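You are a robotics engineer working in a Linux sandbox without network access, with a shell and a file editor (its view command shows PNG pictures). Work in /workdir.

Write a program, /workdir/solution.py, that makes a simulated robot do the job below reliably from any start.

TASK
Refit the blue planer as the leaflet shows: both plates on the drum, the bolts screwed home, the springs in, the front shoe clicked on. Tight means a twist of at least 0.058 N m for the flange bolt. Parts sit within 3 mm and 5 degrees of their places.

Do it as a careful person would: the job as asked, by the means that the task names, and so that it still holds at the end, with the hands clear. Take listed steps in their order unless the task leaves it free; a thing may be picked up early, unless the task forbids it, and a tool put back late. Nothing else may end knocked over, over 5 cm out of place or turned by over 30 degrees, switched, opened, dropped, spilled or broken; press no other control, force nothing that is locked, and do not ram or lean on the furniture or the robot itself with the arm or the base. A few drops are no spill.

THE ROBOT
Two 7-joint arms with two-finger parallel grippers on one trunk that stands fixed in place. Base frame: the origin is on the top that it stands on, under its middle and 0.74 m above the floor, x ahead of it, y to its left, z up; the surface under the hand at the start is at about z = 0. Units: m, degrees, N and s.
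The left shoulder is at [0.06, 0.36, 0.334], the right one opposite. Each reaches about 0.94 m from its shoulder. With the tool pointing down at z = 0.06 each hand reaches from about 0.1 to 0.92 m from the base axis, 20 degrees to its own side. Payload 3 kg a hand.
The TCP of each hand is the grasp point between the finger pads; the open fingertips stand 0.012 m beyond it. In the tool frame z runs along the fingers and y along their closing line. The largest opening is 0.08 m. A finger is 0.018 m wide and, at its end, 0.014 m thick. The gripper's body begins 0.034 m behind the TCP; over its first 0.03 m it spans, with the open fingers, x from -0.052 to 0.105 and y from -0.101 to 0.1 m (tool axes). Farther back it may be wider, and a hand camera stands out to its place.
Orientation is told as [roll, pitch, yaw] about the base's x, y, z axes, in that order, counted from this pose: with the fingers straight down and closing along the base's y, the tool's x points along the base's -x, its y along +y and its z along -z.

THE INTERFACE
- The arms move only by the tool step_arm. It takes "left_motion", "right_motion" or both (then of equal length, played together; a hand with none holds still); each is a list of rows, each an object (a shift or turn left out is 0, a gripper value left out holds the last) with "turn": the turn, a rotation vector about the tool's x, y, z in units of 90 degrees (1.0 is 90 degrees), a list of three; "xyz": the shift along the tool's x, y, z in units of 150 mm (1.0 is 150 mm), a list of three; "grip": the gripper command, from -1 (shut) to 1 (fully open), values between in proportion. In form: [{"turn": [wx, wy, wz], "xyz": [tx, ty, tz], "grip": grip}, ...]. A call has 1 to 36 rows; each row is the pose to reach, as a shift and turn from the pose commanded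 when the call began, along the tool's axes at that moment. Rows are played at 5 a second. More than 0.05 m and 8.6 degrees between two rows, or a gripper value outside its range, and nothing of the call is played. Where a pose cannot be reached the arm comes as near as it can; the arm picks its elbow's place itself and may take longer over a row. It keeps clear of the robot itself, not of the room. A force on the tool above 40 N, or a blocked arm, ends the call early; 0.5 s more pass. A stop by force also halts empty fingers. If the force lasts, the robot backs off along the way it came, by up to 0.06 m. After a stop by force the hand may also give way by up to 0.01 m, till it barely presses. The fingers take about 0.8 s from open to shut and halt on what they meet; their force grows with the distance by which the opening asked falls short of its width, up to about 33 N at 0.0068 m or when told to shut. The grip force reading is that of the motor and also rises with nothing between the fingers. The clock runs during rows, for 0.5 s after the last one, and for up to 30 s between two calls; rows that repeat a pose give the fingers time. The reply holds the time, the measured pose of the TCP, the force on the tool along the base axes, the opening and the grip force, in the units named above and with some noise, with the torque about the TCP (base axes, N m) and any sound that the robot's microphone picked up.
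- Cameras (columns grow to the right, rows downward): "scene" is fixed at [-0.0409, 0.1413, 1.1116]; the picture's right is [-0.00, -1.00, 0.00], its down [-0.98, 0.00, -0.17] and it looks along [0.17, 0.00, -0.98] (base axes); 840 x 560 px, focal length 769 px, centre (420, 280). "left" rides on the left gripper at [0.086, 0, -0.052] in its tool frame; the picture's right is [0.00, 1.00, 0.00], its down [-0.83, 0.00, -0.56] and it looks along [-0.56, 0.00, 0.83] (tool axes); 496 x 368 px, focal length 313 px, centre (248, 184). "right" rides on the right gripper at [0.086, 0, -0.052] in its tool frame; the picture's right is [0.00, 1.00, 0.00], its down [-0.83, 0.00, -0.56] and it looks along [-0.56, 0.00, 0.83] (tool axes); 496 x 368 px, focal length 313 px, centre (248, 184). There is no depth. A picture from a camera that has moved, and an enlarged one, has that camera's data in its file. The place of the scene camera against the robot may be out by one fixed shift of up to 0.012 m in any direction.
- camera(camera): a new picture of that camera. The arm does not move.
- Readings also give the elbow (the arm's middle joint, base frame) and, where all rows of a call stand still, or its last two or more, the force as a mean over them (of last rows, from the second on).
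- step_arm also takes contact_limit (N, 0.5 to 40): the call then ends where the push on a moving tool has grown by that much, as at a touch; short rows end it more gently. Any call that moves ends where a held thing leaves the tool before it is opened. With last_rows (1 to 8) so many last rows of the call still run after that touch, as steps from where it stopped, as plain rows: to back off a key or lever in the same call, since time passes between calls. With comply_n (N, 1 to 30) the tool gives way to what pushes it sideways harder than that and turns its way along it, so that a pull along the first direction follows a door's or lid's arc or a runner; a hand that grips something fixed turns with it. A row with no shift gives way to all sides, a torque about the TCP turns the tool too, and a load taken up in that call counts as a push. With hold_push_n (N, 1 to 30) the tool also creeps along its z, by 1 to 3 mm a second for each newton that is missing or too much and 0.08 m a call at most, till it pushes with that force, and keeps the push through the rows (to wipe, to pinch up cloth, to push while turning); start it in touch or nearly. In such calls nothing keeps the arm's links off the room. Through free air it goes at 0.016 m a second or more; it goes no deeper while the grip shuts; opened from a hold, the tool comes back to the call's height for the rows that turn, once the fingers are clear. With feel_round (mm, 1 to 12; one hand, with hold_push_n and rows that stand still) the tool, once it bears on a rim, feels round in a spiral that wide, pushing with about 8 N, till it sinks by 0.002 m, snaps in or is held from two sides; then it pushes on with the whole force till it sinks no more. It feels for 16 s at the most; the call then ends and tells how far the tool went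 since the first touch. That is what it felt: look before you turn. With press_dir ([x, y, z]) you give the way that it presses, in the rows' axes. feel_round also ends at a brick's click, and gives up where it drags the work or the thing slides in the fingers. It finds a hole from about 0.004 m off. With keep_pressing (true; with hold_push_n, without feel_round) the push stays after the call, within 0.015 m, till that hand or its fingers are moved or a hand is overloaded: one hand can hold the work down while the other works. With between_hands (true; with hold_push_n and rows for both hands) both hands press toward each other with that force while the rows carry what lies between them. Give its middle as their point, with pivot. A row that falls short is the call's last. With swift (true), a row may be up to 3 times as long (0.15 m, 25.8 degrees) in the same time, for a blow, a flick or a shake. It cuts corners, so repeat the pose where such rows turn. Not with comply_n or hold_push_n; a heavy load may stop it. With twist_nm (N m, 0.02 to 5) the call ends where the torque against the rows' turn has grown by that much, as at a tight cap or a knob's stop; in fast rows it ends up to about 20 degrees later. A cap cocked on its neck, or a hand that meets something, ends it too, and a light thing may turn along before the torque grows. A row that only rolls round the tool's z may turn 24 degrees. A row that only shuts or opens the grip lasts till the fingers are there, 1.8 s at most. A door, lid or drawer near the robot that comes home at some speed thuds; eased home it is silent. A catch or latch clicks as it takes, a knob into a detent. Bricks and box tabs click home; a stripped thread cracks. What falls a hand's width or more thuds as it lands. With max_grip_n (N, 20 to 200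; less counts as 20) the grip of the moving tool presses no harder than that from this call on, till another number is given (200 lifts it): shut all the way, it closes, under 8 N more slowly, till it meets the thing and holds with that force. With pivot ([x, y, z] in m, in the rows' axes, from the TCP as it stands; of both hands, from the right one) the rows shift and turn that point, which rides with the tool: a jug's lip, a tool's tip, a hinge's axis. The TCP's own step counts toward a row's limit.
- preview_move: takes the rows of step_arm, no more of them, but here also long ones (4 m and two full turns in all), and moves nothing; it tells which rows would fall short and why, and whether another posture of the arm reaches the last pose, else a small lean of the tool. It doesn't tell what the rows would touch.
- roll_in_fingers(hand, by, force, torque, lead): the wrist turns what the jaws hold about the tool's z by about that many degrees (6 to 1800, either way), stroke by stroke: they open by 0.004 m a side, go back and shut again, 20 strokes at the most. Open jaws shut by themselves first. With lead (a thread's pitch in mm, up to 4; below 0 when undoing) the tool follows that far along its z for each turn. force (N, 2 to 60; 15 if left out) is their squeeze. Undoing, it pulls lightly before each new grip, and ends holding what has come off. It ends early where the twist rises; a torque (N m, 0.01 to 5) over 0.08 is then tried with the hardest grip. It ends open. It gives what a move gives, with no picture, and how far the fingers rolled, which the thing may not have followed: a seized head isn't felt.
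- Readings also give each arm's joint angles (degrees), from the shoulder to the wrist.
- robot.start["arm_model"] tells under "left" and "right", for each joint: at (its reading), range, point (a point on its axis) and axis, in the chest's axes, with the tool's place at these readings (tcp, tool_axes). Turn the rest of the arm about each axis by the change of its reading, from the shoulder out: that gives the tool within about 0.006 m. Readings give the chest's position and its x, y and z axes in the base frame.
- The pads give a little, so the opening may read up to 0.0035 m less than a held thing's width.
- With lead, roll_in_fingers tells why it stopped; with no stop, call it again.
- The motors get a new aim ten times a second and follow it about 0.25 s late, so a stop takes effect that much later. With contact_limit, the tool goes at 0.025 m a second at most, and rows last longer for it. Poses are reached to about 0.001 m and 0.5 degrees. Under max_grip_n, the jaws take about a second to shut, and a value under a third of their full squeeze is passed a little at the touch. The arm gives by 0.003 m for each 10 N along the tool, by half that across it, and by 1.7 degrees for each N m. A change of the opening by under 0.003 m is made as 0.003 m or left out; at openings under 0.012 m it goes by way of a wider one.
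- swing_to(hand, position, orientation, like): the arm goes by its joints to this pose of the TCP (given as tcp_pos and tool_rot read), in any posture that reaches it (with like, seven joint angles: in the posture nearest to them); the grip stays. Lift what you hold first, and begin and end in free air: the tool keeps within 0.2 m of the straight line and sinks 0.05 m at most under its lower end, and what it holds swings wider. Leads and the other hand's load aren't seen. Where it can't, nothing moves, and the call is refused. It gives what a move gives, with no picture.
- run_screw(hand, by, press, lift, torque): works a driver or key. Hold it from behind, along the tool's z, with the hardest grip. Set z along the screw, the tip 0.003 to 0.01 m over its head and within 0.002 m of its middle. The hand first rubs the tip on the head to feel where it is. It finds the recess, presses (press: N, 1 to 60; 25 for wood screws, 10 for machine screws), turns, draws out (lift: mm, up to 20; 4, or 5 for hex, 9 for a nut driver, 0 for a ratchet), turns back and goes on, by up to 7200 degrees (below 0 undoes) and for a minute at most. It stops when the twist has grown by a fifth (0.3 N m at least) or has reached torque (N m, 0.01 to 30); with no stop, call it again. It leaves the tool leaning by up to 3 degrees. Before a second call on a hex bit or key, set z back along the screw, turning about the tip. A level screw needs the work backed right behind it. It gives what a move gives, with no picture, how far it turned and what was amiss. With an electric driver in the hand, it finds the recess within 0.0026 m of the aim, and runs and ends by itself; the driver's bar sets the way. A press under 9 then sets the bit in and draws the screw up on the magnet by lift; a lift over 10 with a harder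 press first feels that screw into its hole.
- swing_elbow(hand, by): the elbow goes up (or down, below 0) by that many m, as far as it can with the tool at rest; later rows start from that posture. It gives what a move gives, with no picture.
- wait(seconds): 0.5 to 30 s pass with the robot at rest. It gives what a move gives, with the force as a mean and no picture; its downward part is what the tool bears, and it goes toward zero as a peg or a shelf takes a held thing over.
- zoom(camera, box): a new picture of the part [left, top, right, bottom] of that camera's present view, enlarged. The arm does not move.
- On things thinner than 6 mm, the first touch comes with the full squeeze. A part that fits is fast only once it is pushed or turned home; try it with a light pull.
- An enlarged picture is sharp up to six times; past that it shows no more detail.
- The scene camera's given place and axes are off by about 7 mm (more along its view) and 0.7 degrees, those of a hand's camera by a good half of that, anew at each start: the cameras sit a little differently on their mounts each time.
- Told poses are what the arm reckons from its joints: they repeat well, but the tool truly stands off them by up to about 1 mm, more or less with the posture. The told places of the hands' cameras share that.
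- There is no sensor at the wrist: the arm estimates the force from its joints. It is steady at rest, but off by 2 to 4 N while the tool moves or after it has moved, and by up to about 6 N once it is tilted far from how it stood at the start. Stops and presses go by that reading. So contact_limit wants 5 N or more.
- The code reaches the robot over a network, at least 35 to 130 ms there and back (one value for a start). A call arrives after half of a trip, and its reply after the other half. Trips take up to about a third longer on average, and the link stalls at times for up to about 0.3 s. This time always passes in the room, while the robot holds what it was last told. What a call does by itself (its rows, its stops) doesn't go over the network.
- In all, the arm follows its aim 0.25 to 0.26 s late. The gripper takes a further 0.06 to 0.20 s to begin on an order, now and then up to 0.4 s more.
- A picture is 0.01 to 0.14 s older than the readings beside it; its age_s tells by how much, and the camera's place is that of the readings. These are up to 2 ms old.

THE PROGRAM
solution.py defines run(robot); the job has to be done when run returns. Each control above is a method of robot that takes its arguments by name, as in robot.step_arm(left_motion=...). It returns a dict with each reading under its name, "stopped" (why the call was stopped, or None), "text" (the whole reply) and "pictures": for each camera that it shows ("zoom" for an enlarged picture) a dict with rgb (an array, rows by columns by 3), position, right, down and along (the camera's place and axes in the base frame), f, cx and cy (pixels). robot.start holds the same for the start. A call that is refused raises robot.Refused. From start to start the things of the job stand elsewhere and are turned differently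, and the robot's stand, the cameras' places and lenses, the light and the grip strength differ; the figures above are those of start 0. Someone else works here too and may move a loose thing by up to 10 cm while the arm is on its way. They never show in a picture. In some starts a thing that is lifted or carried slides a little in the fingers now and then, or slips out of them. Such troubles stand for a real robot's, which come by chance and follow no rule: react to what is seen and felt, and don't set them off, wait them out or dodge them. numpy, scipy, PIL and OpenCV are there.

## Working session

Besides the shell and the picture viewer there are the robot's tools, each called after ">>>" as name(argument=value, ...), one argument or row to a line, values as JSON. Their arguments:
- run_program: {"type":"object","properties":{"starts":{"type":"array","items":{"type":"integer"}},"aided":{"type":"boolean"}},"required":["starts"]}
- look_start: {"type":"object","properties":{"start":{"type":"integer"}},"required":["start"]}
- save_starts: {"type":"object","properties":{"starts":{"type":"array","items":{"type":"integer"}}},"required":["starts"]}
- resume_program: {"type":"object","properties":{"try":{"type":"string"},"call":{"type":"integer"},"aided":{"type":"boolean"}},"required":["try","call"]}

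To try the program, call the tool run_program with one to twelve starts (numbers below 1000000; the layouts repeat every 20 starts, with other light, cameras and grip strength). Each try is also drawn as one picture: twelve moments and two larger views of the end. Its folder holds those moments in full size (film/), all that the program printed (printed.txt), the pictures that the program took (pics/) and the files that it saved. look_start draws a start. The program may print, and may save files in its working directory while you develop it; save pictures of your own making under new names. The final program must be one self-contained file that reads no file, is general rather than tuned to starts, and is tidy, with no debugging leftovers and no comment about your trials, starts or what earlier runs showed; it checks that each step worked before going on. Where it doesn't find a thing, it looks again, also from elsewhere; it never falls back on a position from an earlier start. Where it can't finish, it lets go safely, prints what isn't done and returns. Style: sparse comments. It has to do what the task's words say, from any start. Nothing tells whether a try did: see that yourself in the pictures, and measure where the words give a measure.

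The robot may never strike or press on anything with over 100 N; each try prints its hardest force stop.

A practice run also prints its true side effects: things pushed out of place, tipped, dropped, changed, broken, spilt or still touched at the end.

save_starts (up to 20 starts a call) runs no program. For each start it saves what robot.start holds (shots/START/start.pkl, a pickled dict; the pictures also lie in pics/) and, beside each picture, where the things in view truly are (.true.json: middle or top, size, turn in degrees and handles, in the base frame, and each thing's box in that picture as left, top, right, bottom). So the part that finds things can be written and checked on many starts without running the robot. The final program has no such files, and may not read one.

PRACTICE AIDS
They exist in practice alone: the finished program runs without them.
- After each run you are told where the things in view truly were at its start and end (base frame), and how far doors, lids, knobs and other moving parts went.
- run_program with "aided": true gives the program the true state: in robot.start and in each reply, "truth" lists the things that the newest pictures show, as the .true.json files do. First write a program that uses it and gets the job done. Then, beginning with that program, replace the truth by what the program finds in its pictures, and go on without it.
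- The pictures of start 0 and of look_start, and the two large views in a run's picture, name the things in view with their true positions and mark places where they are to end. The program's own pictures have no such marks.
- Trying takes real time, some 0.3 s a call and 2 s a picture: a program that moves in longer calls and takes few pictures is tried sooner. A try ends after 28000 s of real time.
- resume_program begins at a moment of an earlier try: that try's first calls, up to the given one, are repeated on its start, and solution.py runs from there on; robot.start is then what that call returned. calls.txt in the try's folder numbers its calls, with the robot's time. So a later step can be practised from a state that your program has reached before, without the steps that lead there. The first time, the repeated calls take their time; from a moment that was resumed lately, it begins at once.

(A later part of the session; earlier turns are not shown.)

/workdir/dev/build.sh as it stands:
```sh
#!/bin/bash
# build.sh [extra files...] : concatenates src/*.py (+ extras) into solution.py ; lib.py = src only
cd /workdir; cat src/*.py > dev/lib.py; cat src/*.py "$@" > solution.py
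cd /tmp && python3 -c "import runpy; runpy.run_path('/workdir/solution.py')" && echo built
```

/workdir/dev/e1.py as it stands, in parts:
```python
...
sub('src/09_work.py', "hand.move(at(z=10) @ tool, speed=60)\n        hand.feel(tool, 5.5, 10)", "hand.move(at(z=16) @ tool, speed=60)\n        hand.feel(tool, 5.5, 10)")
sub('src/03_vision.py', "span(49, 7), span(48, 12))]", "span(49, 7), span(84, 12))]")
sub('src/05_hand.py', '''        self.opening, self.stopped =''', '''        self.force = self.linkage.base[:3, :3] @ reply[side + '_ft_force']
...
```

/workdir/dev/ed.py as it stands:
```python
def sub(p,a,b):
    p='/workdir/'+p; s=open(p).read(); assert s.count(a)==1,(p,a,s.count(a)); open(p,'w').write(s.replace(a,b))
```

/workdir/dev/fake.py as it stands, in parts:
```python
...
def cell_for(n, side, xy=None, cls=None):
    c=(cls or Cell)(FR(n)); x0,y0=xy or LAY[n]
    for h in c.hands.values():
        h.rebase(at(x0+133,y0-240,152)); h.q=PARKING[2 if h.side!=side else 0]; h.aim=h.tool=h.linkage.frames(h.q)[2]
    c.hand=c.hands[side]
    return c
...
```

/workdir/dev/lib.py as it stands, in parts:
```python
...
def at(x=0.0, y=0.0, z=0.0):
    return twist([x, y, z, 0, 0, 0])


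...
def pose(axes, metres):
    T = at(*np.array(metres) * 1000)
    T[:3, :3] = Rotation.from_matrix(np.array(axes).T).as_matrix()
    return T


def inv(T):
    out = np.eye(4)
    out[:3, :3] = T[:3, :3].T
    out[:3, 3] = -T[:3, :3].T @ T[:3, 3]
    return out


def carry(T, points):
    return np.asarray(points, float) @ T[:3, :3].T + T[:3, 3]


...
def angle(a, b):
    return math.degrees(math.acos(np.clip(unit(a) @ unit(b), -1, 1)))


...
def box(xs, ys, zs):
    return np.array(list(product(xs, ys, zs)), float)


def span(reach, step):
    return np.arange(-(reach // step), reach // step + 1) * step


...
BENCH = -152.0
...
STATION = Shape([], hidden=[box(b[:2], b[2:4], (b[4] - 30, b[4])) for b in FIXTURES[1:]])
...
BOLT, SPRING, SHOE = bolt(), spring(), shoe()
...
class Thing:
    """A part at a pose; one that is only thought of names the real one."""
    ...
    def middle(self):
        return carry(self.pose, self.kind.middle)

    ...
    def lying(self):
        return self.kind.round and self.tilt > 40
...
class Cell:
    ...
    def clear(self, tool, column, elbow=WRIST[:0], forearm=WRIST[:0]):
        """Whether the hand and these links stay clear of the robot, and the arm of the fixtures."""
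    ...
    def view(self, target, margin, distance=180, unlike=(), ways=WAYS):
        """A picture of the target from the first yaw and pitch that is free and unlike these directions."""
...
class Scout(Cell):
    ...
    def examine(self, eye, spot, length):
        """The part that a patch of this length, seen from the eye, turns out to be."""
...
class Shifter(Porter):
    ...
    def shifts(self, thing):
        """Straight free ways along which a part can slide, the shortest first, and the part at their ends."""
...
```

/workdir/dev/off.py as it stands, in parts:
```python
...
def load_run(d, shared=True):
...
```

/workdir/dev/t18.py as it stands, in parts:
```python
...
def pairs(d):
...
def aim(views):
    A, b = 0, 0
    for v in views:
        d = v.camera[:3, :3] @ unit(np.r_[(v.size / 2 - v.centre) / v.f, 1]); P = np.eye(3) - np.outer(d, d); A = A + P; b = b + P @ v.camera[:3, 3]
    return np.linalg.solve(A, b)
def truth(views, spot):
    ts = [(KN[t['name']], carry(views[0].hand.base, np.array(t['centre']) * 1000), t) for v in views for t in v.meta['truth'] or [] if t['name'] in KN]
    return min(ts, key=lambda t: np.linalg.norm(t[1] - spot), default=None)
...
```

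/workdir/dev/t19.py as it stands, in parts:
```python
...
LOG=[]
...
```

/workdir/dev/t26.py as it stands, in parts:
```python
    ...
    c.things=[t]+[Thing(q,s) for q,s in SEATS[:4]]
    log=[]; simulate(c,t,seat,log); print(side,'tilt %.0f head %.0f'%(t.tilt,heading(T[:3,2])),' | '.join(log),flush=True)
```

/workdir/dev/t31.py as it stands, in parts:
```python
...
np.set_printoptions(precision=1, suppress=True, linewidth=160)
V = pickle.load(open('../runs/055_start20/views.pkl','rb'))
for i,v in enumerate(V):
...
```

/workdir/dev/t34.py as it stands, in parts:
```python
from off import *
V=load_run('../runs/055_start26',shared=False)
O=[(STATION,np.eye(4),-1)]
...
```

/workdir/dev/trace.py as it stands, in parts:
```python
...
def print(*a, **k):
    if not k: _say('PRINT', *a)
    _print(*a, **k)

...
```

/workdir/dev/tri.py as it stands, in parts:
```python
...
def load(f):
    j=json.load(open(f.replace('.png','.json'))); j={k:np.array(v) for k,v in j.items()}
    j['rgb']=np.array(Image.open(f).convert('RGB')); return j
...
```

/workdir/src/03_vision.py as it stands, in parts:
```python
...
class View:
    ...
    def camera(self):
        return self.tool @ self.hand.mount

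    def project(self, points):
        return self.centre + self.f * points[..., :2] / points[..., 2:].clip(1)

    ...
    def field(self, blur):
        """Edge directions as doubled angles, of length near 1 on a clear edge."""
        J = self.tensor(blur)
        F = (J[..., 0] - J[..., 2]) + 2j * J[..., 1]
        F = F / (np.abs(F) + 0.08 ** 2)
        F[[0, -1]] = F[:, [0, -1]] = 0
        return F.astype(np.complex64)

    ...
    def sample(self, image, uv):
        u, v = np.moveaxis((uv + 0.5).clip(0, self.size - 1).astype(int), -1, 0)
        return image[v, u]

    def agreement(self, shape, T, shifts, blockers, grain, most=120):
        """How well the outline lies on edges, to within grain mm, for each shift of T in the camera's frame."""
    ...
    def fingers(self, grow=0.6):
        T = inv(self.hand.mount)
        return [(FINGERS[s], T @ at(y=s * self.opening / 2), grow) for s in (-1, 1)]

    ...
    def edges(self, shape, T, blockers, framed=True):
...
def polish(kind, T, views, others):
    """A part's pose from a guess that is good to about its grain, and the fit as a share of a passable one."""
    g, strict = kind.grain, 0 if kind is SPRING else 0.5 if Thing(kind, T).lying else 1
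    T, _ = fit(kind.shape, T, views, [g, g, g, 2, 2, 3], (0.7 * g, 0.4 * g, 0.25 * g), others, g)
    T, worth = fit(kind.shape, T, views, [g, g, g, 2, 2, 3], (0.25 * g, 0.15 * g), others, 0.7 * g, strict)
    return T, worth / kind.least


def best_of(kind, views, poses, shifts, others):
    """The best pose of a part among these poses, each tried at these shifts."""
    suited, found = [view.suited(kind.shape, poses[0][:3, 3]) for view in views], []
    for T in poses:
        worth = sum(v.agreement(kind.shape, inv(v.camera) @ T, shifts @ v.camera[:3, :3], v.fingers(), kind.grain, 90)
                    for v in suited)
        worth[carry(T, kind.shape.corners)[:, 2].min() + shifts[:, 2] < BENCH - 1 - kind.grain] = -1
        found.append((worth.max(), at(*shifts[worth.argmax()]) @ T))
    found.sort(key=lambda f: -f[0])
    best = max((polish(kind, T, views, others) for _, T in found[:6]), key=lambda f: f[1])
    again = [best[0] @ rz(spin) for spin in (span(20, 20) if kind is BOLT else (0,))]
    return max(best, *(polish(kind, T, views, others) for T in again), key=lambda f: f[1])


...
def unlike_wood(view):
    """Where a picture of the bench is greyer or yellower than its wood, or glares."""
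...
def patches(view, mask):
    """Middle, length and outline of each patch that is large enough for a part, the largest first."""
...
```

View /workdir/view/a.png

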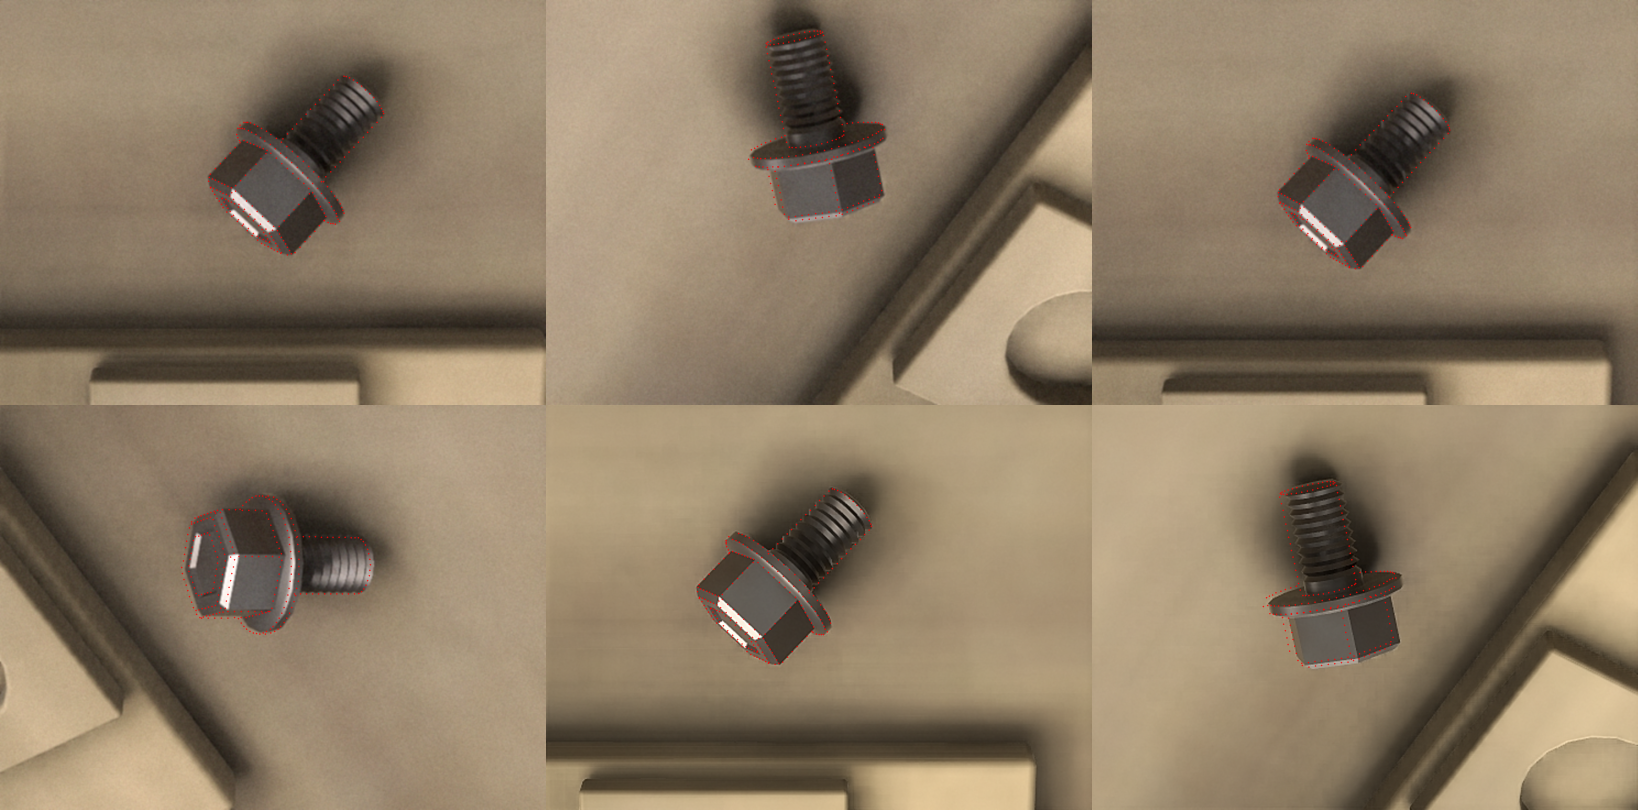

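```bash
cd /workdir/dev; cat t18.py | head -40; cat > t35.py <<'E'
from off import *
V=load_run('../runs/055_start26',shared=False)
O=[(STATION,np.eye(4),-1)]
spot=np.array([-189.6,-22.2,-146])
def guess(kind):
    steps=span(6,kind.grain); return [at(*spot)@R for R in kind.rests], box(steps,steps,span(3,kind.grain))
Tt,w=best_of(BOLT,V[120:122],*guess(BOLT),O)
kind=BOLT
for a in (66,83,119,120):
    suited=V[a:a+2]; poses,shifts=guess(BOLT); found=[]
    for T in poses:
        ws=[v.agreement(kind.shape, inv(v.camera) @ T, shifts @ v.camera[:3, :3], v.fingers(), kind.grain, 90) for v in suited]
        worth=sum(ws)
        worth[carry(T, kind.shape.corners)[:, 2].min() + shifts[:, 2] < BENCH - 1 - kind.grain] = -1
        found.append((worth.max(), at(*shifts[worth.argmax()]) @ T,[w.max() for w in ws]))
    found.sort(key=lambda f:-f[0])
    print(a)
    for i,(w,T,ws) in enumerate(found):
        an=angle(T[:3,2],Tt[:3,2])
        if i<4 or an<15: print('  ',i,'%.2f'%w,np.round(ws,2),'tilt %.0f'%Thing(BOLT,T).tilt,'off %.0f'%an,(Thing(BOLT,T).middle-Thing(BOLT,Tt).middle).round(1))
    print('   at truth',[v.agreement(kind.shape, inv(v.camera) @ Tt, box(span(2,.5),span(2,.5),(0,)), v.fingers(), kind.grain, 90).max().round(2) for v in suited])
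E
python3 t35.py
```

```text
# examine pairs of runs: collect (views, truth) ; t18.py RUN ... prints worth at the true pose
from fake import *
KN = {'setting plate': SETTING, 'drum clamp plate': CLAMP, 'flange bolt': BOLT, 'shoe spring': SPRING, 'front shoe': SHOE}
def pairs(d):
    vs = load_run('/workdir/runs/' + d, shared=False); out = []; i = 0
    while i < len(vs):
        if vs[i].tag.count('pair<examine'):
            j = i
            while j + 1 < len(vs) and vs[j + 1].tag == vs[i].tag: j += 1
            if j > i:
                a, b = vs[j - 1], vs[j]; scan = next(v for v in vs[i::-1] if 'view<scan' in v.tag)
                out.append((j, scan, [a, b]))
            i = j
        i += 1
    return out
def aim(views):
    A, b = 0, 0
    for v in views:
        d = v.camera[:3, :3] @ unit(np.r_[(v.size / 2 - v.centre) / v.f, 1]); P = np.eye(3) - np.outer(d, d); A = A + P; b = b + P @ v.camera[:3, 3]
    return np.linalg.solve(A, b)
def truth(views, spot):
    ts = [(KN[t['name']], carry(views[0].hand.base, np.array(t['centre']) * 1000), t) for v in views for t in v.meta['truth'] or [] if t['name'] in KN]
    return min(ts, key=lambda t: np.linalg.norm(t[1] - spot), default=None)
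if __name__ == '__main__':
    ims = []
    for d in sys.argv[1:]:
        for j, scan, views in pairs(d):
            spot = aim(views); t = truth(views, spot)
            if t and t[0] is SPRING and np.linalg.norm(t[1] - spot) < 25 and t[1][1] < -45 and t[1][0] < -150 and len(ims) < 6:
                print(d, j, 'spot', spot.round(1), 'true', t[1].round(1), t[2]['tilt'])
                T, w = best_of(SPRING, views, [at(*t[1]) @ R for R in SPRING.rests[:6]], box(span(2, 1), span(2, 1), span(2, 1)), [(STATION, np.eye(4), -1)])
                print('   near truth', carry(T, SPRING.middle).round(1), Thing(SPRING, T).tilt, w)
                ims += [draw(v, [], 1, d) for v in views]; break
    sheet(ims, 3, scale=0.8)
66
   0 0.86 [0.4  0.52] tilt 180 off 112 [-4.5  5.6  3.8]
   1 0.85 [0.4 0.5] tilt 180 off 112 [-4.5  5.6  3.8]
   2 0.84 [0.43 0.48] tilt 180 off 112 [-4.5  5.6  3.8]
   3 0.82 [0.4  0.45] tilt 180 off 112 [-4.5  5.6  3.8]
   9 0.66 [0.32 0.43] tilt 67 off 1 [-0.6  1.7  2.5]
   21 0.61 [0.21 0.47] tilt 67 off 1 [-0.6  0.4  1.2]
   40 0.53 [0.3  0.28] tilt 67 off 12 [0.7 1.7 1.2]
   53 0.50 [0.26 0.28] tilt 67 off 12 [-0.6  0.4 -0.1]
   106 0.37 [0.2  0.25] tilt 67 off 10 [-0.6 -0.9  1.2]
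   115 0.35 [0.19 0.33] tilt 67 off 10 [-0.6  0.4  1.2]
   at truth [np.float64(0.3), np.float64(0.5)]
83
   0 0.72 [0.34 0.39] tilt 67 off 43 [4.6 5.6 1.2]
   1 0.67 [0.36 0.35] tilt 67 off 43 [4.6 3.  3.8]
   2 0.67 [0.31 0.39] tilt 102 off 123 [-1.9  3.   1.2]
   3 0.66 [0.34 0.32] tilt 67 off 129 [ 3.3 -3.5 -0.1]
   8 0.62 [0.29 0.41] tilt 67 off 1 [ 0.7  1.7 -0.1]
   12 0.60 [0.29 0.39] tilt 67 off 12 [0.7 1.7 1.2]
   37 0.53 [0.25 0.38] tilt 67 off 1 [-0.6  0.4  2.5]
   67 0.44 [0.22 0.34] tilt 67 off 10 [-0.6  0.4  1.2]
   71 0.43 [0.23 0.31] tilt 67 off 10 [-4.5 -2.2  3.8]
   109 0.36 [0.2  0.35] tilt 67 off 12 [-1.9  0.4  2.5]
   at truth [np.float64(0.25), np.float64(0.37)]
119
   0 0.85 [0.47 0.48] tilt 180 off 112 [-4.5  3.   2.5]
   1 0.84 [0.45 0.48] tilt 180 off 112 [-4.5  5.6  2.5]
   2 0.83 [0.5  0.49] tilt 180 off 112 [-4.5  5.6  2.5]
   3 0.82 [0.47 0.47] tilt 180 off 112 [-5.8  5.6  3.8]
   10 0.65 [0.28 0.46] tilt 67 off 1 [-0.6  0.4  1.2]
   12 0.64 [0.37 0.41] tilt 67 off 1 [-0.6  1.7  2.5]
   26 0.58 [0.32 0.3 ] tilt 67 off 12 [0.7 1.7 2.5]
   78 0.45 [0.29 0.28] tilt 67 off 12 [0.7 1.7 2.5]
   104 0.38 [0.25 0.31] tilt 67 off 10 [-0.6  0.4  1.2]
   122 0.28 [0.15 0.21] tilt 67 off 10 [-1.9 -0.9  2.5]
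   at truth [np.float64(0.3), np.float64(0.45)]
120
   0 0.76 [0.46 0.36] tilt 67 off 1 [ 0.7  0.4 -0.1]
   1 0.71 [0.41 0.36] tilt 67 off 1 [ 0.7  0.4 -0.1]
   2 0.62 [0.44 0.31] tilt 102 off 144 [-3.2 -0.9  2.5]
   3 0.61 [0.3  0.35] tilt 67 off 12 [ 0.7  0.4 -0.1]
   7 0.60 [0.28 0.41] tilt 67 off 12 [ 0.7  0.4 -0.1]
   24 0.55 [0.21 0.37] tilt 67 off 10 [-0.6 -0.9  1.2]
   31 0.53 [0.31 0.34] tilt 67 off 10 [ 0.7 -0.9 -0.1]
   at truth [np.float64(0.45), np.float64(0.41)]
```

```bash
cd /workdir/dev; ls -d ../runs/*/views.pkl | wc -l; ls ../runs | awk -F_ '{print $1}' | uniq -c | tail -14 | tr '\n' ' '; cat > t36.py <<'E'
# dataset of lying-bolt view pairs with their poses -> lying.pkl
from t18 import *
O=[(STATION,np.eye(4),-1)]
out=[]
runs=[os.path.basename(d) for d in sorted(glob.glob('/workdir/runs/04[5-9]_*')+glob.glob('/workdir/runs/05*_*')) if os.path.exists(d+'/views.pkl')]
for d in runs:
    try: P=pairs(d)
    except Exception as e: continue
    seen=[]
    for j,scan,views in P:
        spot=aim(views); t=truth(views,spot)
        if t: 
            if not (t[0] is BOLT and t[2]['tilt']>30 and np.linalg.norm(t[1]-spot)<25): continue
            c=t[1]
        else:
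            c=next((np.array(p) for p in {'055_start20':[(-185.6,174.7,-144.7),(159,-110,-146)],'055_start26':[(-189.5,-22.2,-146),(-260.5,-39.5,-146)]}.get(d,[]) if np.linalg.norm(p-spot)<25),None)
            if c is None: continue
        if sum(np.linalg.norm(c-s)<3 for s in seen)>=3: continue
        seen.append(c)
        shifts=box(span(1.3,1.3),span(1.3,1.3),(0,)); found=[]
        for R in BOLT.rests:
            T=at(*c)@R
            if t and abs(Thing(BOLT,T).tilt-t[2]['tilt'])>20: continue
            w=sum(v.agreement(BOLT.shape,inv(v.camera)@T,shifts@v.camera[:3,:3],v.fingers(),1.0,90) for v in views)
            found.append((w.max(),at(*shifts[w.argmax()])@T))
        found.sort(key=lambda f:-f[0])
        if not found: continue
        T,w=max((polish(BOLT,T,views,O) for _,T in found[:8]),key=lambda f:f[1])
        print(d,j,c.round(),'%.2f'%w,'tilt %.0f'%Thing(BOLT,T).tilt,flush=True)
        if w>0.95: out.append((d,j,T,w))
pickle.dump(out,open('lying.pkl','wb'))
E
timeout 570 python3 t36.py
```

```text
121
      1 042       1 043       1 044      12 045       8 046       8 047       8 048       8 049       1 050       1 051       1 052       8 053       6 054       7 055 045_start4 70 [-116.  166. -133.] 1.60 tilt 180
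045_start4 75 [-117.  167. -133.] 1.51 tilt 180
045_start4 80 [-116.  166. -133.] 1.62 tilt 179
046_start24 67 [-120.   65. -143.] 1.32 tilt 179
046_start9 62 [-140.    9. -143.] 1.46 tilt 178
048_start0 44 [-186.  174. -145.] 1.29 tilt 102
049_start0 44 [-186.  174. -145.] 1.29 tilt 102
049_start0 51 [-186.  174. -145.] 1.28 tilt 102
049_start0 58 [  20. -250. -145.] 1.55 tilt 102
049_start0 68 [  21. -251. -145.] 1.12 tilt 103
049_start0 74 [  21. -251. -145.] 1.06 tilt 102
049_start0 80 [  23. -252. -145.] 1.07 tilt 103
049_start0 227 [ 161. -181. -146.] 1.36 tilt 68
049_start0 232 [ 159. -181. -146.] 1.39 tilt 68
053_start0 140 [  21. -249. -145.] 1.42 tilt 102
053_start0 212 [  21. -249. -145.] 1.39 tilt 102
053_start0 218 [  21. -252. -144.] 1.50 tilt 109
053_start0 270 [  23. -253. -144.] 1.44 tilt 109
053_start0 276 [  21. -252. -144.] 1.34 tilt 105
053_start0 284 [  22. -249. -146.] 1.40 tilt 68
053_start0 320 [  19. -246. -145.] 1.46 tilt 102
054_start0 42 [-186.  174. -145.] 1.31 tilt 102
054_start0 47 [-186.  174. -145.] 1.27 tilt 102
054_start0 53 [ 160. -111. -146.] 1.47 tilt 68
055_start20 53 [-186.  175. -145.] 1.30 tilt 102
055_start20 58 [-186.  175. -145.] 1.32 tilt 102
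055_start20 65 [ 159 -110 -146] 1.29 tilt 68
055_start26 67 [-190.  -22. -146.] 1.24 tilt 67
055_start26 84 [-190.  -22. -146.] 1.38 tilt 67
055_start26 131 [-260.  -40. -146.] 1.49 tilt 68
055_start26 147 [-260.  -40. -146.] 1.51 tilt 68
```

```bash
cd /workdir/dev; cat > t37.py <<'E'
# rank of the true pose in the coarse search under variants
from t18 import *
D=pickle.load(open('lying.pkl','rb')); cache={}
def agree(v,shape,T,shifts,grain,floor,k,most=90):
    seen,_,normal,depth=v.edges(shape,T,v.fingers(),framed=False)
    if len(seen)<6: return np.zeros(len(shifts))
    pick=np.linspace(0,len(seen)-1,min(most,len(seen))).astype(int)
    blur=0.9*1.5**max(0,round(math.log(k*grain*v.f/np.median(depth)/0.9,1.5)))
    uv=v.project((carry(T,shape.points[seen[pick]])+shifts[:,None]).astype(np.float32))
    wanted=(normal[pick,0]-1j*normal[pick,1])**2
    return (v.sample(v.field(blur),uv)*wanted).real.clip(floor).mean(1)
VAR=[(-1,.5),(0,.5),(-1,.33),(0,.33),(0,.22)]
for d,j,Tt,w in D:
    if d not in cache: cache={d:{p[0]:p for p in pairs(d)}}
    views=cache[d][j][2]; spot=aim(views); spot[2]=Thing(BOLT,Tt).middle[2]+2
    shifts=box(span(6.6,1.3),span(6.6,1.3),span(6,1.3)); row=[]
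    for floor,k in VAR:
        found=[]
        for R in BOLT.rests:
            T=at(*spot)@R
            ws=sum(agree(v,BOLT.shape,inv(v.camera)@T,shifts@v.camera[:3,:3],1.3,floor,k) for v in views)
            ws[carry(T,BOLT.shape.corners)[:,2].min()+shifts[:,2]<BENCH-2.3]=-1
            found.append((ws.max(),at(*shifts[ws.argmax()])@T))
        found.sort(key=lambda f:-f[0])
        row.append(next((i for i,(w,T) in enumerate(found) if angle(T[:3,2],Tt[:3,2])<13 and np.linalg.norm(Thing(BOLT,T).middle-Thing(BOLT,Tt).middle)<3.5),-1))
    print(d,j,'tilt %.0f'%Thing(BOLT,Tt).tilt,row,flush=True)
E
timeout 570 python3 t37.py
```

```text
045_start4 70 tilt 180 [0, 0, 0, 0, 0]
045_start4 75 tilt 180 [0, 0, 0, 0, 0]
045_start4 80 tilt 179 [0, 0, 0, 0, 0]
046_start24 67 tilt 179 [0, 0, 0, 0, 0]
046_start9 62 tilt 178 [0, 0, 0, 0, 0]
048_start0 44 tilt 102 [0, 0, 0, 0, 0]
049_start0 44 tilt 102 [0, 0, 0, 0, 0]
049_start0 51 tilt 102 [0, 0, 0, 0, 0]
049_start0 58 tilt 102 [0, 0, 0, 0, 0]
049_start0 68 tilt 103 [0, 0, 0, 0, 0]
049_start0 74 tilt 102 [0, 0, 0, 0, 0]
049_start0 80 tilt 103 [3, 1, 0, 0, 0]
049_start0 227 tilt 68 [0, 0, 0, 0, 0]
049_start0 232 tilt 68 [0, 0, 0, 0, 0]
053_start0 140 tilt 102 [0, 0, 0, 0, 0]
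053_start0 212 tilt 102 [0, 0, 0, 0, 0]
053_start0 218 tilt 109 [0, 0, 0, 0, 0]
053_start0 270 tilt 109 [0, 0, 0, 0, 0]
053_start0 276 tilt 105 [0, 0, 0, 0, 0]
053_start0 284 tilt 68 [2, 0, 0, 0, 0]
053_start0 320 tilt 102 [0, 0, 0, 0, 0]
054_start0 42 tilt 102 [0, 0, 0, 0, 0]
054_start0 47 tilt 102 [0, 0, 0, 0, 0]
054_start0 53 tilt 68 [0, 0, 0, 0, 0]
055_start20 53 tilt 102 [0, 0, 0, 0, 0]
055_start20 58 tilt 102 [0, 0, 0, 0, 0]
055_start20 65 tilt 68 [0, 0, 0, 0, 0]
055_start26 67 tilt 67 [12, 7, 2, 2, 0]
055_start26 84 tilt 67 [15, 3, 1, 0, 0]
055_start26 131 tilt 68 [0, 0, 0, 0, 0]
055_start26 147 tilt 68 [0, 0, 0, 0, 0]
```

```bash
cd /workdir; PYTHONPATH=dev python3 - <<'E'
from ed import sub
sub('src/03_vision.py','''    suited, found = [view.suited(kind.shape, poses[0][:3, 3]) for view in views], []
    for T in poses:
        worth = sum(v.agreement(kind.shape, inv(v.camera) @ T, shifts @ v.camera[:3, :3], v.fingers(), kind.grain, 90)
                    for v in suited)
''','''    suited, found = [view.suited(kind.shape, poses[0][:3, 3]) for view in views], []
    grain = kind.grain / (1.5 if kind is BOLT else 1)
    for T in poses:
        worth = sum(v.agreement(kind.shape, inv(v.camera) @ T, shifts @ v.camera[:3, :3], v.fingers(), grain, 90)
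                    for v in suited)
''')
sub('src/03_vision.py','''    best = max((polish(kind, T, views, others) for _, T in found[:6]), key=lambda f: f[1])
''','''    best = max((polish(kind, T, views, others) for _, T in found[:6]), key=lambda f: f[1])
    if best[1] < 1.2:
        best = max([best, *(polish(kind, T, views, others) for _, T in found[6:12])], key=lambda f: f[1])
''')
E
dev/build.sh; cd dev; cat > t38.py <<'E'
from t19 import *
D=pickle.load(open('lying.pkl','rb')); cache={}
for d,j,Tt,w in D[int(sys.argv[1])::2]:
    if d not in cache: cache={d:{p[0]:p for p in pairs(d)}}
    _,scan,views=cache[d][j]; spot=aim(views)
    c=cell_for(int(d.split('start')[1])%20,'right',cls=Fitter); c.pair=lambda *a: views
    ps=patches(scan,unlike_wood(scan)); p=min(ps,key=lambda p: np.linalg.norm((p[0]-spot)[:2]))
    LOG.clear(); t0=time.process_time()
    r=c.examine(scan.camera[:3,3],p[0] if np.linalg.norm((p[0]-spot)[:2])<10 else np.r_[spot[:2],-135],20)
    print(d,j,r and (r.kind.name,(r.middle-Thing(BOLT,Tt).middle).round(1),round(angle(r.pose[:3,2],Tt[:3,2]))),*LOG,'%.0fs'%(time.process_time()-t0),flush=True)
E
(timeout 570 python3 t38.py 0 > /tmp/a.txt &  timeout 570 python3 t38.py 1 > /tmp/b.txt; wait); cat /tmp/a.txt /tmp/b.txt | sed 's/array//'; nproc
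```

```text
built
045_start4 70 ('bolt', ([-0. ,  0. , -0.8]), 0) sp 0.48 bo 1.60 bo~1.60 36s
045_start4 80 ('bolt', ([-0. ,  0. , -0.9]), 0) sp 0.47 bo 1.62 bo~1.61 36s
046_start9 62 ('bolt', ([-0. ,  0. , -0.4]), 0) sp 0.48 bo 1.47 bo~1.46 41s
049_start0 44 ('bolt', ([-0.,  0., -0.]), 0) sp 0.41 bo 1.29 bo~1.29 38s
049_start0 58 ('bolt', ([-0. ,  0. ,  0.1]), 0) sp 0.36 bo 1.55 bo~1.54 37s
049_start0 74 ('bolt', ([ 0.6,  0. , -2.1]), 0) sp 0.31 bo 1.28 bo~1.27 41s
049_start0 227 ('bolt', ([-0.1,  0.3,  0.5]), 0) sp 0.34 bo 1.37 bo~1.36 39s
053_start0 140 ('bolt', ([-0.2, -0. ,  0.6]), 0) sp 0.43 bo 1.53 bo~1.53 40s
053_start0 218 ('bolt', ([-0.1,  0. ,  0.5]), 1) sp 0.36 bo 1.52 bo~1.52 36s
053_start0 276 ('bolt', ([-0.1, -0.1, -0. ]), 5) sp 0.35 bo 1.45 bo~1.45 38s
053_start0 320 ('bolt', ([ 0.1, -0. , -0.2]), 0) sp 0.44 bo 1.46 bo~1.46 43s
054_start0 47 ('bolt', ([-0. ,  0. , -0.4]), 0) sp 0.40 bo 1.27 bo~1.27 39s
055_start20 53 ('bolt', ([ 0. , -0. ,  0.1]), 0) sp 0.42 bo 1.30 bo~1.30 41s
045_start4 75 ('bolt', ([-0. , -0.1, -2.6]), 0) sp 0.62 bo 1.51 bo~1.51 39s
046_start24 67 ('bolt', ([ 0. , -0. ,  0.4]), 0) sp 0.27 bo 1.32 bo~1.32 37s
048_start0 44 ('bolt', ([ 0., -0., -0.]), 0) sp 0.43 bo 1.29 bo~1.29 39s
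049_start0 51 ('bolt', ([ 0. , -0. ,  0.2]), 0) sp 0.36 bo 1.28 bo~1.28 39s
049_start0 68 ('bolt', ([ 0.7,  0. , -2.4]), 0) sp 0.34 bo 1.29 bo~1.29 40s
049_start0 80 ('bolt', ([ 0.5, -0. , -1.9]), 0) sp 0.31 bo 1.06 bo~1.06 sp~0.38 bo~1.06 sp~0.30 85s
049_start0 232 ('bolt', ([-0.3,  0.1,  0.5]), 0) sp 0.40 bo 1.39 bo~1.39 41s
053_start0 212 ('bolt', ([-0.2, -0. ,  0.7]), 0) sp 0.38 bo 1.52 bo~1.50 38s
053_start0 270 ('bolt', ([ 0.5,  0. , -1.8]), 0) sp 0.46 bo 1.45 bo~1.45 38s
053_start0 284 ('bolt', ([ 0.2, -0. , -0.6]), 0) sp 0.35 bo 1.40 bo~1.40 43s
054_start0 42 ('bolt', ([ 0., -0., -0.]), 0) sp 0.42 bo 1.31 bo~1.31 39s
054_start0 53 ('bolt', ([-0.1,  0. ,  0.4]), 0) sp 0.43 bo 1.47 bo~1.46 40s
2
```

```bash
cd /workdir/dev; sed -i 's/D\[int(sys.argv\[1\])::2\]/D[int(sys.argv[1]):]/' t38.py; OMP_NUM_THREADS=1 OPENBLAS_NUM_THREADS=1 timeout 570 python3 t38.py 25 | sed 's/array//'; head -30 ../src/01_math.py; cat ../src/10_shift.py
```

```text
055_start20 58 ('bolt', ([-0. ,  0. , -0.3]), 0) sp 0.42 bo 1.32 bo~1.32 15s
055_start20 65 ('bolt', ([-0.1,  0. ,  0.2]), 0) sp 0.33 bo 1.29 bo~1.03 16s
055_start26 67 ('bolt', ([-0.1, -0. ,  0.3]), 0) sp 0.44 bo 1.34 bo~1.34 17s
055_start26 84 ('bolt', ([ 0. ,  0. , -0.1]), 0) sp 0.53 bo 1.37 bo~1.38 16s
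055_start26 131 ('bolt', ([-0.6, -0. ,  0.9]), 0) sp 0.48 bo 1.50 bo~1.50 15s
055_start26 147 ('bolt', ([-0.5, -0. ,  0.8]), 0) sp 0.51 bo 1.51 bo~1.51 16s
"""Refit the planer: two plates, three bolts, two springs and the front shoe.

Lengths are in mm, angles in degrees, poses are 4x4 matrices. The planer's frame has its origin
at the drum's middle hole, x along the row of holes and y toward the rear sole.
"""
import math
from contextlib import suppress
from functools import lru_cache
from itertools import accumulate, islice, product

import cv2
import numpy as np
from scipy.optimize import least_squares
from scipy.spatial import ConvexHull
from scipy.spatial.transform import Rotation

UP = np.array([0.0, 0.0, 1.0])


class Trouble(Exception):
    """A step did not work."""


class NoWay(Trouble):
    """The arm cannot get to a pose."""


# ---------------------------------------------------------------- poses

def twist(v):


# ---------------------------------------------------------------- parts that lie awkwardly

# Tilts at which a part stays on the bench, each with the tilts from which it falls there.
STANDS = {SETTING: {0: (0, 15, -15)}, CLAMP: {0: (0, 15, -15)}, BOLT: {0: (0,), 69: (68, 78), 110: (102, 118)},
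          SPRING: {0: (0, 16), 90: (90,)}, SHOE: {0: (0,), 56: (56, 78), 90: (87,), 180: (180,)}}
PERCH = np.array([0, 130, SOLE])


def leans(thing):
    return thing.kind is SHOE and 20 < thing.tilt < 70


def rocking(shoe):
    """The poses of a leaning shoe, high side at +y, as it turns up about the tips of its pegs."""
    T, pegs = shoe.pose @ rz(180 * (shoe.pose[2, 1] < 0)), at(z=-SHOE.height)
    return [T @ pegs @ rx(-a) @ inv(pegs) for a in np.linspace(-4, heading(T[2, 2:0:-1]), 16)]


def resting(thing, T, spot):
    """The part turned as in T, with its middle over the spot and its foot as high as that."""
    copy = Thing(thing.kind, T, real=thing.real)
    copy.pose = at(*(spot - copy.middle)[:2], spot[2] - copy.corners[:, 2].min()) @ T
    return copy


def level(thing):
    """A flat part as it comes to lie on the bench; a leaning shoe is taken to be rocked onto its pegs."""
    T = rocking(thing)[-1] if thing.kind is SHOE and thing.tilt < 70 else thing.pose
    over = rx(180 * (thing.kind is SHOE and thing.tilt > 110))
    return resting(thing, rz(heading(T[:3, 0])) @ over, np.r_[carry(T, thing.kind.middle)[:2], BENCH])


class Shifter(Porter):
    """Gets a part into a place and a pose from which it can be taken to its seat."""

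    def handy(self, ways, goals=None):
        """Whether one of these grips could be taken with ease, and would then serve for the goals."""
        ways = (grip for grip in self.roomy(ways, [(7, 3.5)], 1) if goals is None or self.serves(grip, goals))
        return any(map(self.within_reach, islice(ways, 20)))

    def distances(self, thing, shift=(0, 0, 0)):
        """How far a part would be from each thing round it after this shift."""
        points = carry(thing.pose, thing.kind.shape.points[::2]) + shift
        return np.r_[outside(points, FIXTURES).max(0).min(0),
                     [t.kind.shape.distance(carry(inv(t.pose), points)).min() for t in self.besides(thing)]]

    @lru_cache(2)
    def open_places(self, hand):
        """Places on the bench, first those where the hand can lean the most ways."""
        def ways(spot):
            tools = [[at(*spot + 25 * UP) @ R @ DOWN for R in turned(ry(lean), 360, 60)] for lean in (-28, 0, 45)]
            return sum(sum(has_room(T, 30, 1) and self.can_reach(at(z=HOVER) @ T, [T]) for T in row) ** 0.5 for row in tools)

        spots = box(range(-260, 181, 70), range(-250, 501, 70), (BENCH,))
        spots = [spot for spot in spots[self.on_bench(spots)] if floors(spot, 45).max() == BENCH]
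        return sorted(spots, key=lambda spot: -ways(spot))

    def clearings(self, thing):
        """Open places with room for this part, well apart and not yet tried often."""
        taken = []
        for spot in self.open_places(self.hand):
            if all(np.linalg.norm(spot - other) > 110 for other in taken) and sum(s is spot for s in self.visited) < 4:
                if (np.linalg.norm(self.unseen - spot, axis=1) < 50).any():
                    self.scan(spot)
                if all(np.linalg.norm(spot - t.middle) > thing.kind.radius + t.kind.radius + 25
                       for t in self.besides(thing)):
                    taken.append(spot)
                    yield spot

    def stations(self, thing, spot, goals, steps):
        """The goals at a spot on the bench from which a part gets to further goals in so many steps."""
        kind, poses = thing.kind, []
        if tuple(spot) not in goals.stations:
            for (rest, tilts), yaw in product(STANDS[kind].items(), range(0, 360, 30)):
                copy = resting(thing, rz(yaw) @ ry(rest), spot)
                if not (copy.lying and goals.seated) and self.handy(grips(copy, True), goals):
                    for tilt in tilts:
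                        T = resting(thing, rz(yaw) @ ry(tilt), spot).pose
                        poses += turned_on(T, 360 if kind in PLATES else 180)
            goals.stations[tuple(spot)] = Goals(poses)
        found = goals.stations[tuple(spot)]
        return self.stations(thing, spot, found, steps - 1) if steps > 1 else found

    def upright(self, thing, seat):
        """A round part goes to its seat by way of the rear sole, where the hand can lean far to stand it up."""
        return self.stations(thing, PERCH, seat, 1) if thing.kind.round else seat

    def lay(self, thing, seat):
        """Set a part down in the open so that it takes the fewest further grips to its seat."""
        ways, goals = list(self.roomy(grips(thing))), self.upright(thing, seat)
        if thing.kind.round and self.bring(ways, goals):
            return PERCH
        for steps in (1, 2) if any(map(self.within_reach, ways)) else ():
            for spot in islice(self.clearings(thing), 3):
                if self.bring(ways, self.stations(thing, spot, goals, steps)):
                    self.visited.append(spot)
                    return spot
        return None

    def move_out(self, thing, seat):
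        """Take a part out of a tight corner as it lies."""
        if any(np.linalg.norm((spot - thing.middle)[:2]) < 45 for spot in self.visited):
            return None
        ways = list(self.roomy(pinches(thing) + (grips(thing) if thing.kind is SHOE else [])))
        for spot in islice(self.clearings(thing), 3) if any(map(self.within_reach, ways)) else ():
            copies = [resting(thing, rz(yaw) @ thing.pose, spot) for yaw in range(0, 360, 30)]
            if thing.kind.round:
                goals = self.stations(thing, spot, self.upright(thing, seat), 2)
                poses = [c.pose for c in copies if self.handy(grips(c, True), goals)]
            else:
                poses = [c.pose for c in copies if self.handy(grips(level(c), True))]
            if self.bring(ways, Goals(poses)):
                self.visited.append(spot)
                return spot
        return None

    def shifted(self, thing, shift):
        """A part as it would be after a shift, or None if it has no place there."""
        kind, end = thing.kind, thing.middle + shift
        fall = thing.corners[:, 2].min() - floors(end).max()
        if fall > 40 or not self.on_bench(end[None])[0] or kind.round and floors(end, -4).max() < floors(end, 4).max():
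            return None
        if kind.round:
            return Thing(kind, at(*shift[:2], -max(0.0, fall)) @ thing.pose, real=thing)
        copy = Thing(kind, at(*shift) @ thing.pose, real=thing)
        if self.distances(level(copy))[1:].min() > 3:
            return level(copy)
        return copy if kind in PLATES and (thing.tilt < 8 or abs(unit(shift) @ thing.pose[:3, 0]) > 0.9) else None

    def shifts(self, thing):
        """Straight free ways along which a part can slide, the shortest first, and the part at their ends."""
        now = self.distances(thing).clip(None, 2.5) - 0.3
        steps, ride = span(100, 5) if thing.kind.round else span(132, 12), 3 * UP * (thing.kind in PLATES)
        for shift in sorted(box(steps, steps, (0,)), key=np.linalg.norm)[1:]:
            copy = self.shifted(thing, shift)
            if copy and all((self.distances(thing, share * shift + ride) > now).all() for share in np.linspace(1, 0.15, 6)):
                yield shift, copy

    def presses(self, thing, tools, opening, path):
        """Those tool poses from which the hand has room and reach for a path of shifts."""
        for need, tool in product((3, 1), sorted(tools, key=swerve)):
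            poses = [at(*shift) @ tool for shift in path]
            if (all(has_room(T, opening, need, self.besides(thing)) for T in poses)
                    and self.can_reach(at(z=HOVER) @ poses[0], poses)):
                yield poses

    def touches(self, thing):
        """Openings, each with the tool's poses in which both fingertips or one of them can bear on a part."""
        kind, tips = thing.kind, [(0, (0, 6, -6, 10, -10)), (76, (45, -45))]
        if kind is SHOE and thing.tilt < 70:
            tops = [carry(rocking(thing)[1], (0, 29, 0)) if thing.tilt > 20 else thing.pose[:3, 3]]
            tips = [(SPREAD * (thing.tilt <= 20), (0,))]
        else:
            points = carry(thing.pose, kind.shape.points)
            tops = [np.r_[p[:2], points[np.hypot(*(points - p).T[:2]) < kind.width / 2 + 7, 2].max()]
                    for p in carry(thing.pose, kind.middle + box((0,) if kind.round else (0, -28, 28), (0,), (0,)))]
        for top, (opening, asides) in product(tops, tips):
            tools = [at(*top) @ rz(yaw) @ at(y=aside) @ leaning(tilt, 0)
                     for yaw, aside, tilt in product(range(0, 360, 15), asides, range(-30, 41, 10))]
            tools = [poses[0] for poses in islice(self.presses(thing, tools, opening, [np.zeros(3)]), 40)]
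            if tools:
                yield opening, tools

    def slides(self, thing):
        """Shifts that bring a part to where it can be gripped, then those that at least get it off its tray."""
        def handy(part):
            return self.handy(grips(part, True) if part.kind is SHOE else pinches(part, (-30, 0, 30), (0,)))

        if thing.kind is SHOE and abs(thing.pose[2, 1]) > 0.95:
            # A shoe on its long edge is tipped toward its pegs.
            yield -20 * thing.pose[:3, 2]
        lower = []
        for shift, copy in islice(self.shifts(thing), 0 if handy(thing) and not leans(thing) else 200):
            if handy(copy):
                yield shift
            elif copy.corners[:, 2].min() < thing.corners[:, 2].min() - 4:
                lower.append(shift)
        yield from lower

    def drag(self, thing, _):
        """Slide a part under the fingertips."""
        hand, touches = self.hand, list(self.touches(thing))
        for shift in self.slides(thing) if touches else ():
            back = 4 * unit(shift)
            for opening, tools in touches:
                for poses in islice(self.presses(thing, tools, opening, [-back, shift / 2, shift]), 3):
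                    if self.approach(poses[0], poses[1:], opening):
                        self.look_again(thing)
                        hand.move(at(z=5) @ poses[0], speed=40)
                        hand.feel(at(z=-3) @ poses[0], 6, 10)
                        way = shift + 0.75 * back
                        if thing.kind.round:
                            hand.play(polyline(hand.aim, [at(*T, -1.5) @ hand.aim for T in ((0, 0), way[:2])], 2, 3))
                        else:
                            hand.wipe(way)
                        return thing.middle + shift
        return None

    def rock(self, shoe, _):
        """Stand a leaning shoe on its pegs: one fingertip leads its high side down till both bear on it."""
        hand, copy = self.hand, self.shifted(shoe, np.zeros(3))
        if not copy or not self.handy(grips(copy, True)):
            return None
        turns = rocking(shoe)
        path = [carry(T, (0, 26, 0)) - carry(turns[-1], (0, 26, 0)) for T in turns]
        tools = [turns[-1] @ rz(yaw) @ leaning(tilt, 0) for yaw, tilt in product((0, 180), range(-30, 31, 10))]
        for poses in islice(self.presses(shoe, tools, SPREAD, path), 3):
            if self.approach(poses[0], poses[-1:], SPREAD):
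                self.look_again(shoe)
                hand.move(at(z=3) @ poses[0], speed=40)
                hand.play(poses + poses[-1:])
                hand.feel(at(z=-8) @ hand.aim, 6, 10)
                return copy.middle
        return None

    def shift(self, things, goals):
        """Improve matters for one of the parts, and find it again."""
        for thing in things:
            for way in [self.lay] + [self.rock, self.drag] * leans(thing) + [self.move_out, self.drag]:
                spot = way(thing, goals)
                if spot is not None:
                    self.hand.move(at(z=5) @ self.hand.aim, speed=10)
                    self.hand.move(at(z=HOVER) @ self.hand.aim, speed=50)
                    self.things = self.besides(thing)
                    return self.scan_planer(thing.kind, spot) if spot is PERCH else self.scan(spot)
        raise NoWay(f'there is no way to grip the {things[0].kind.name}')
```

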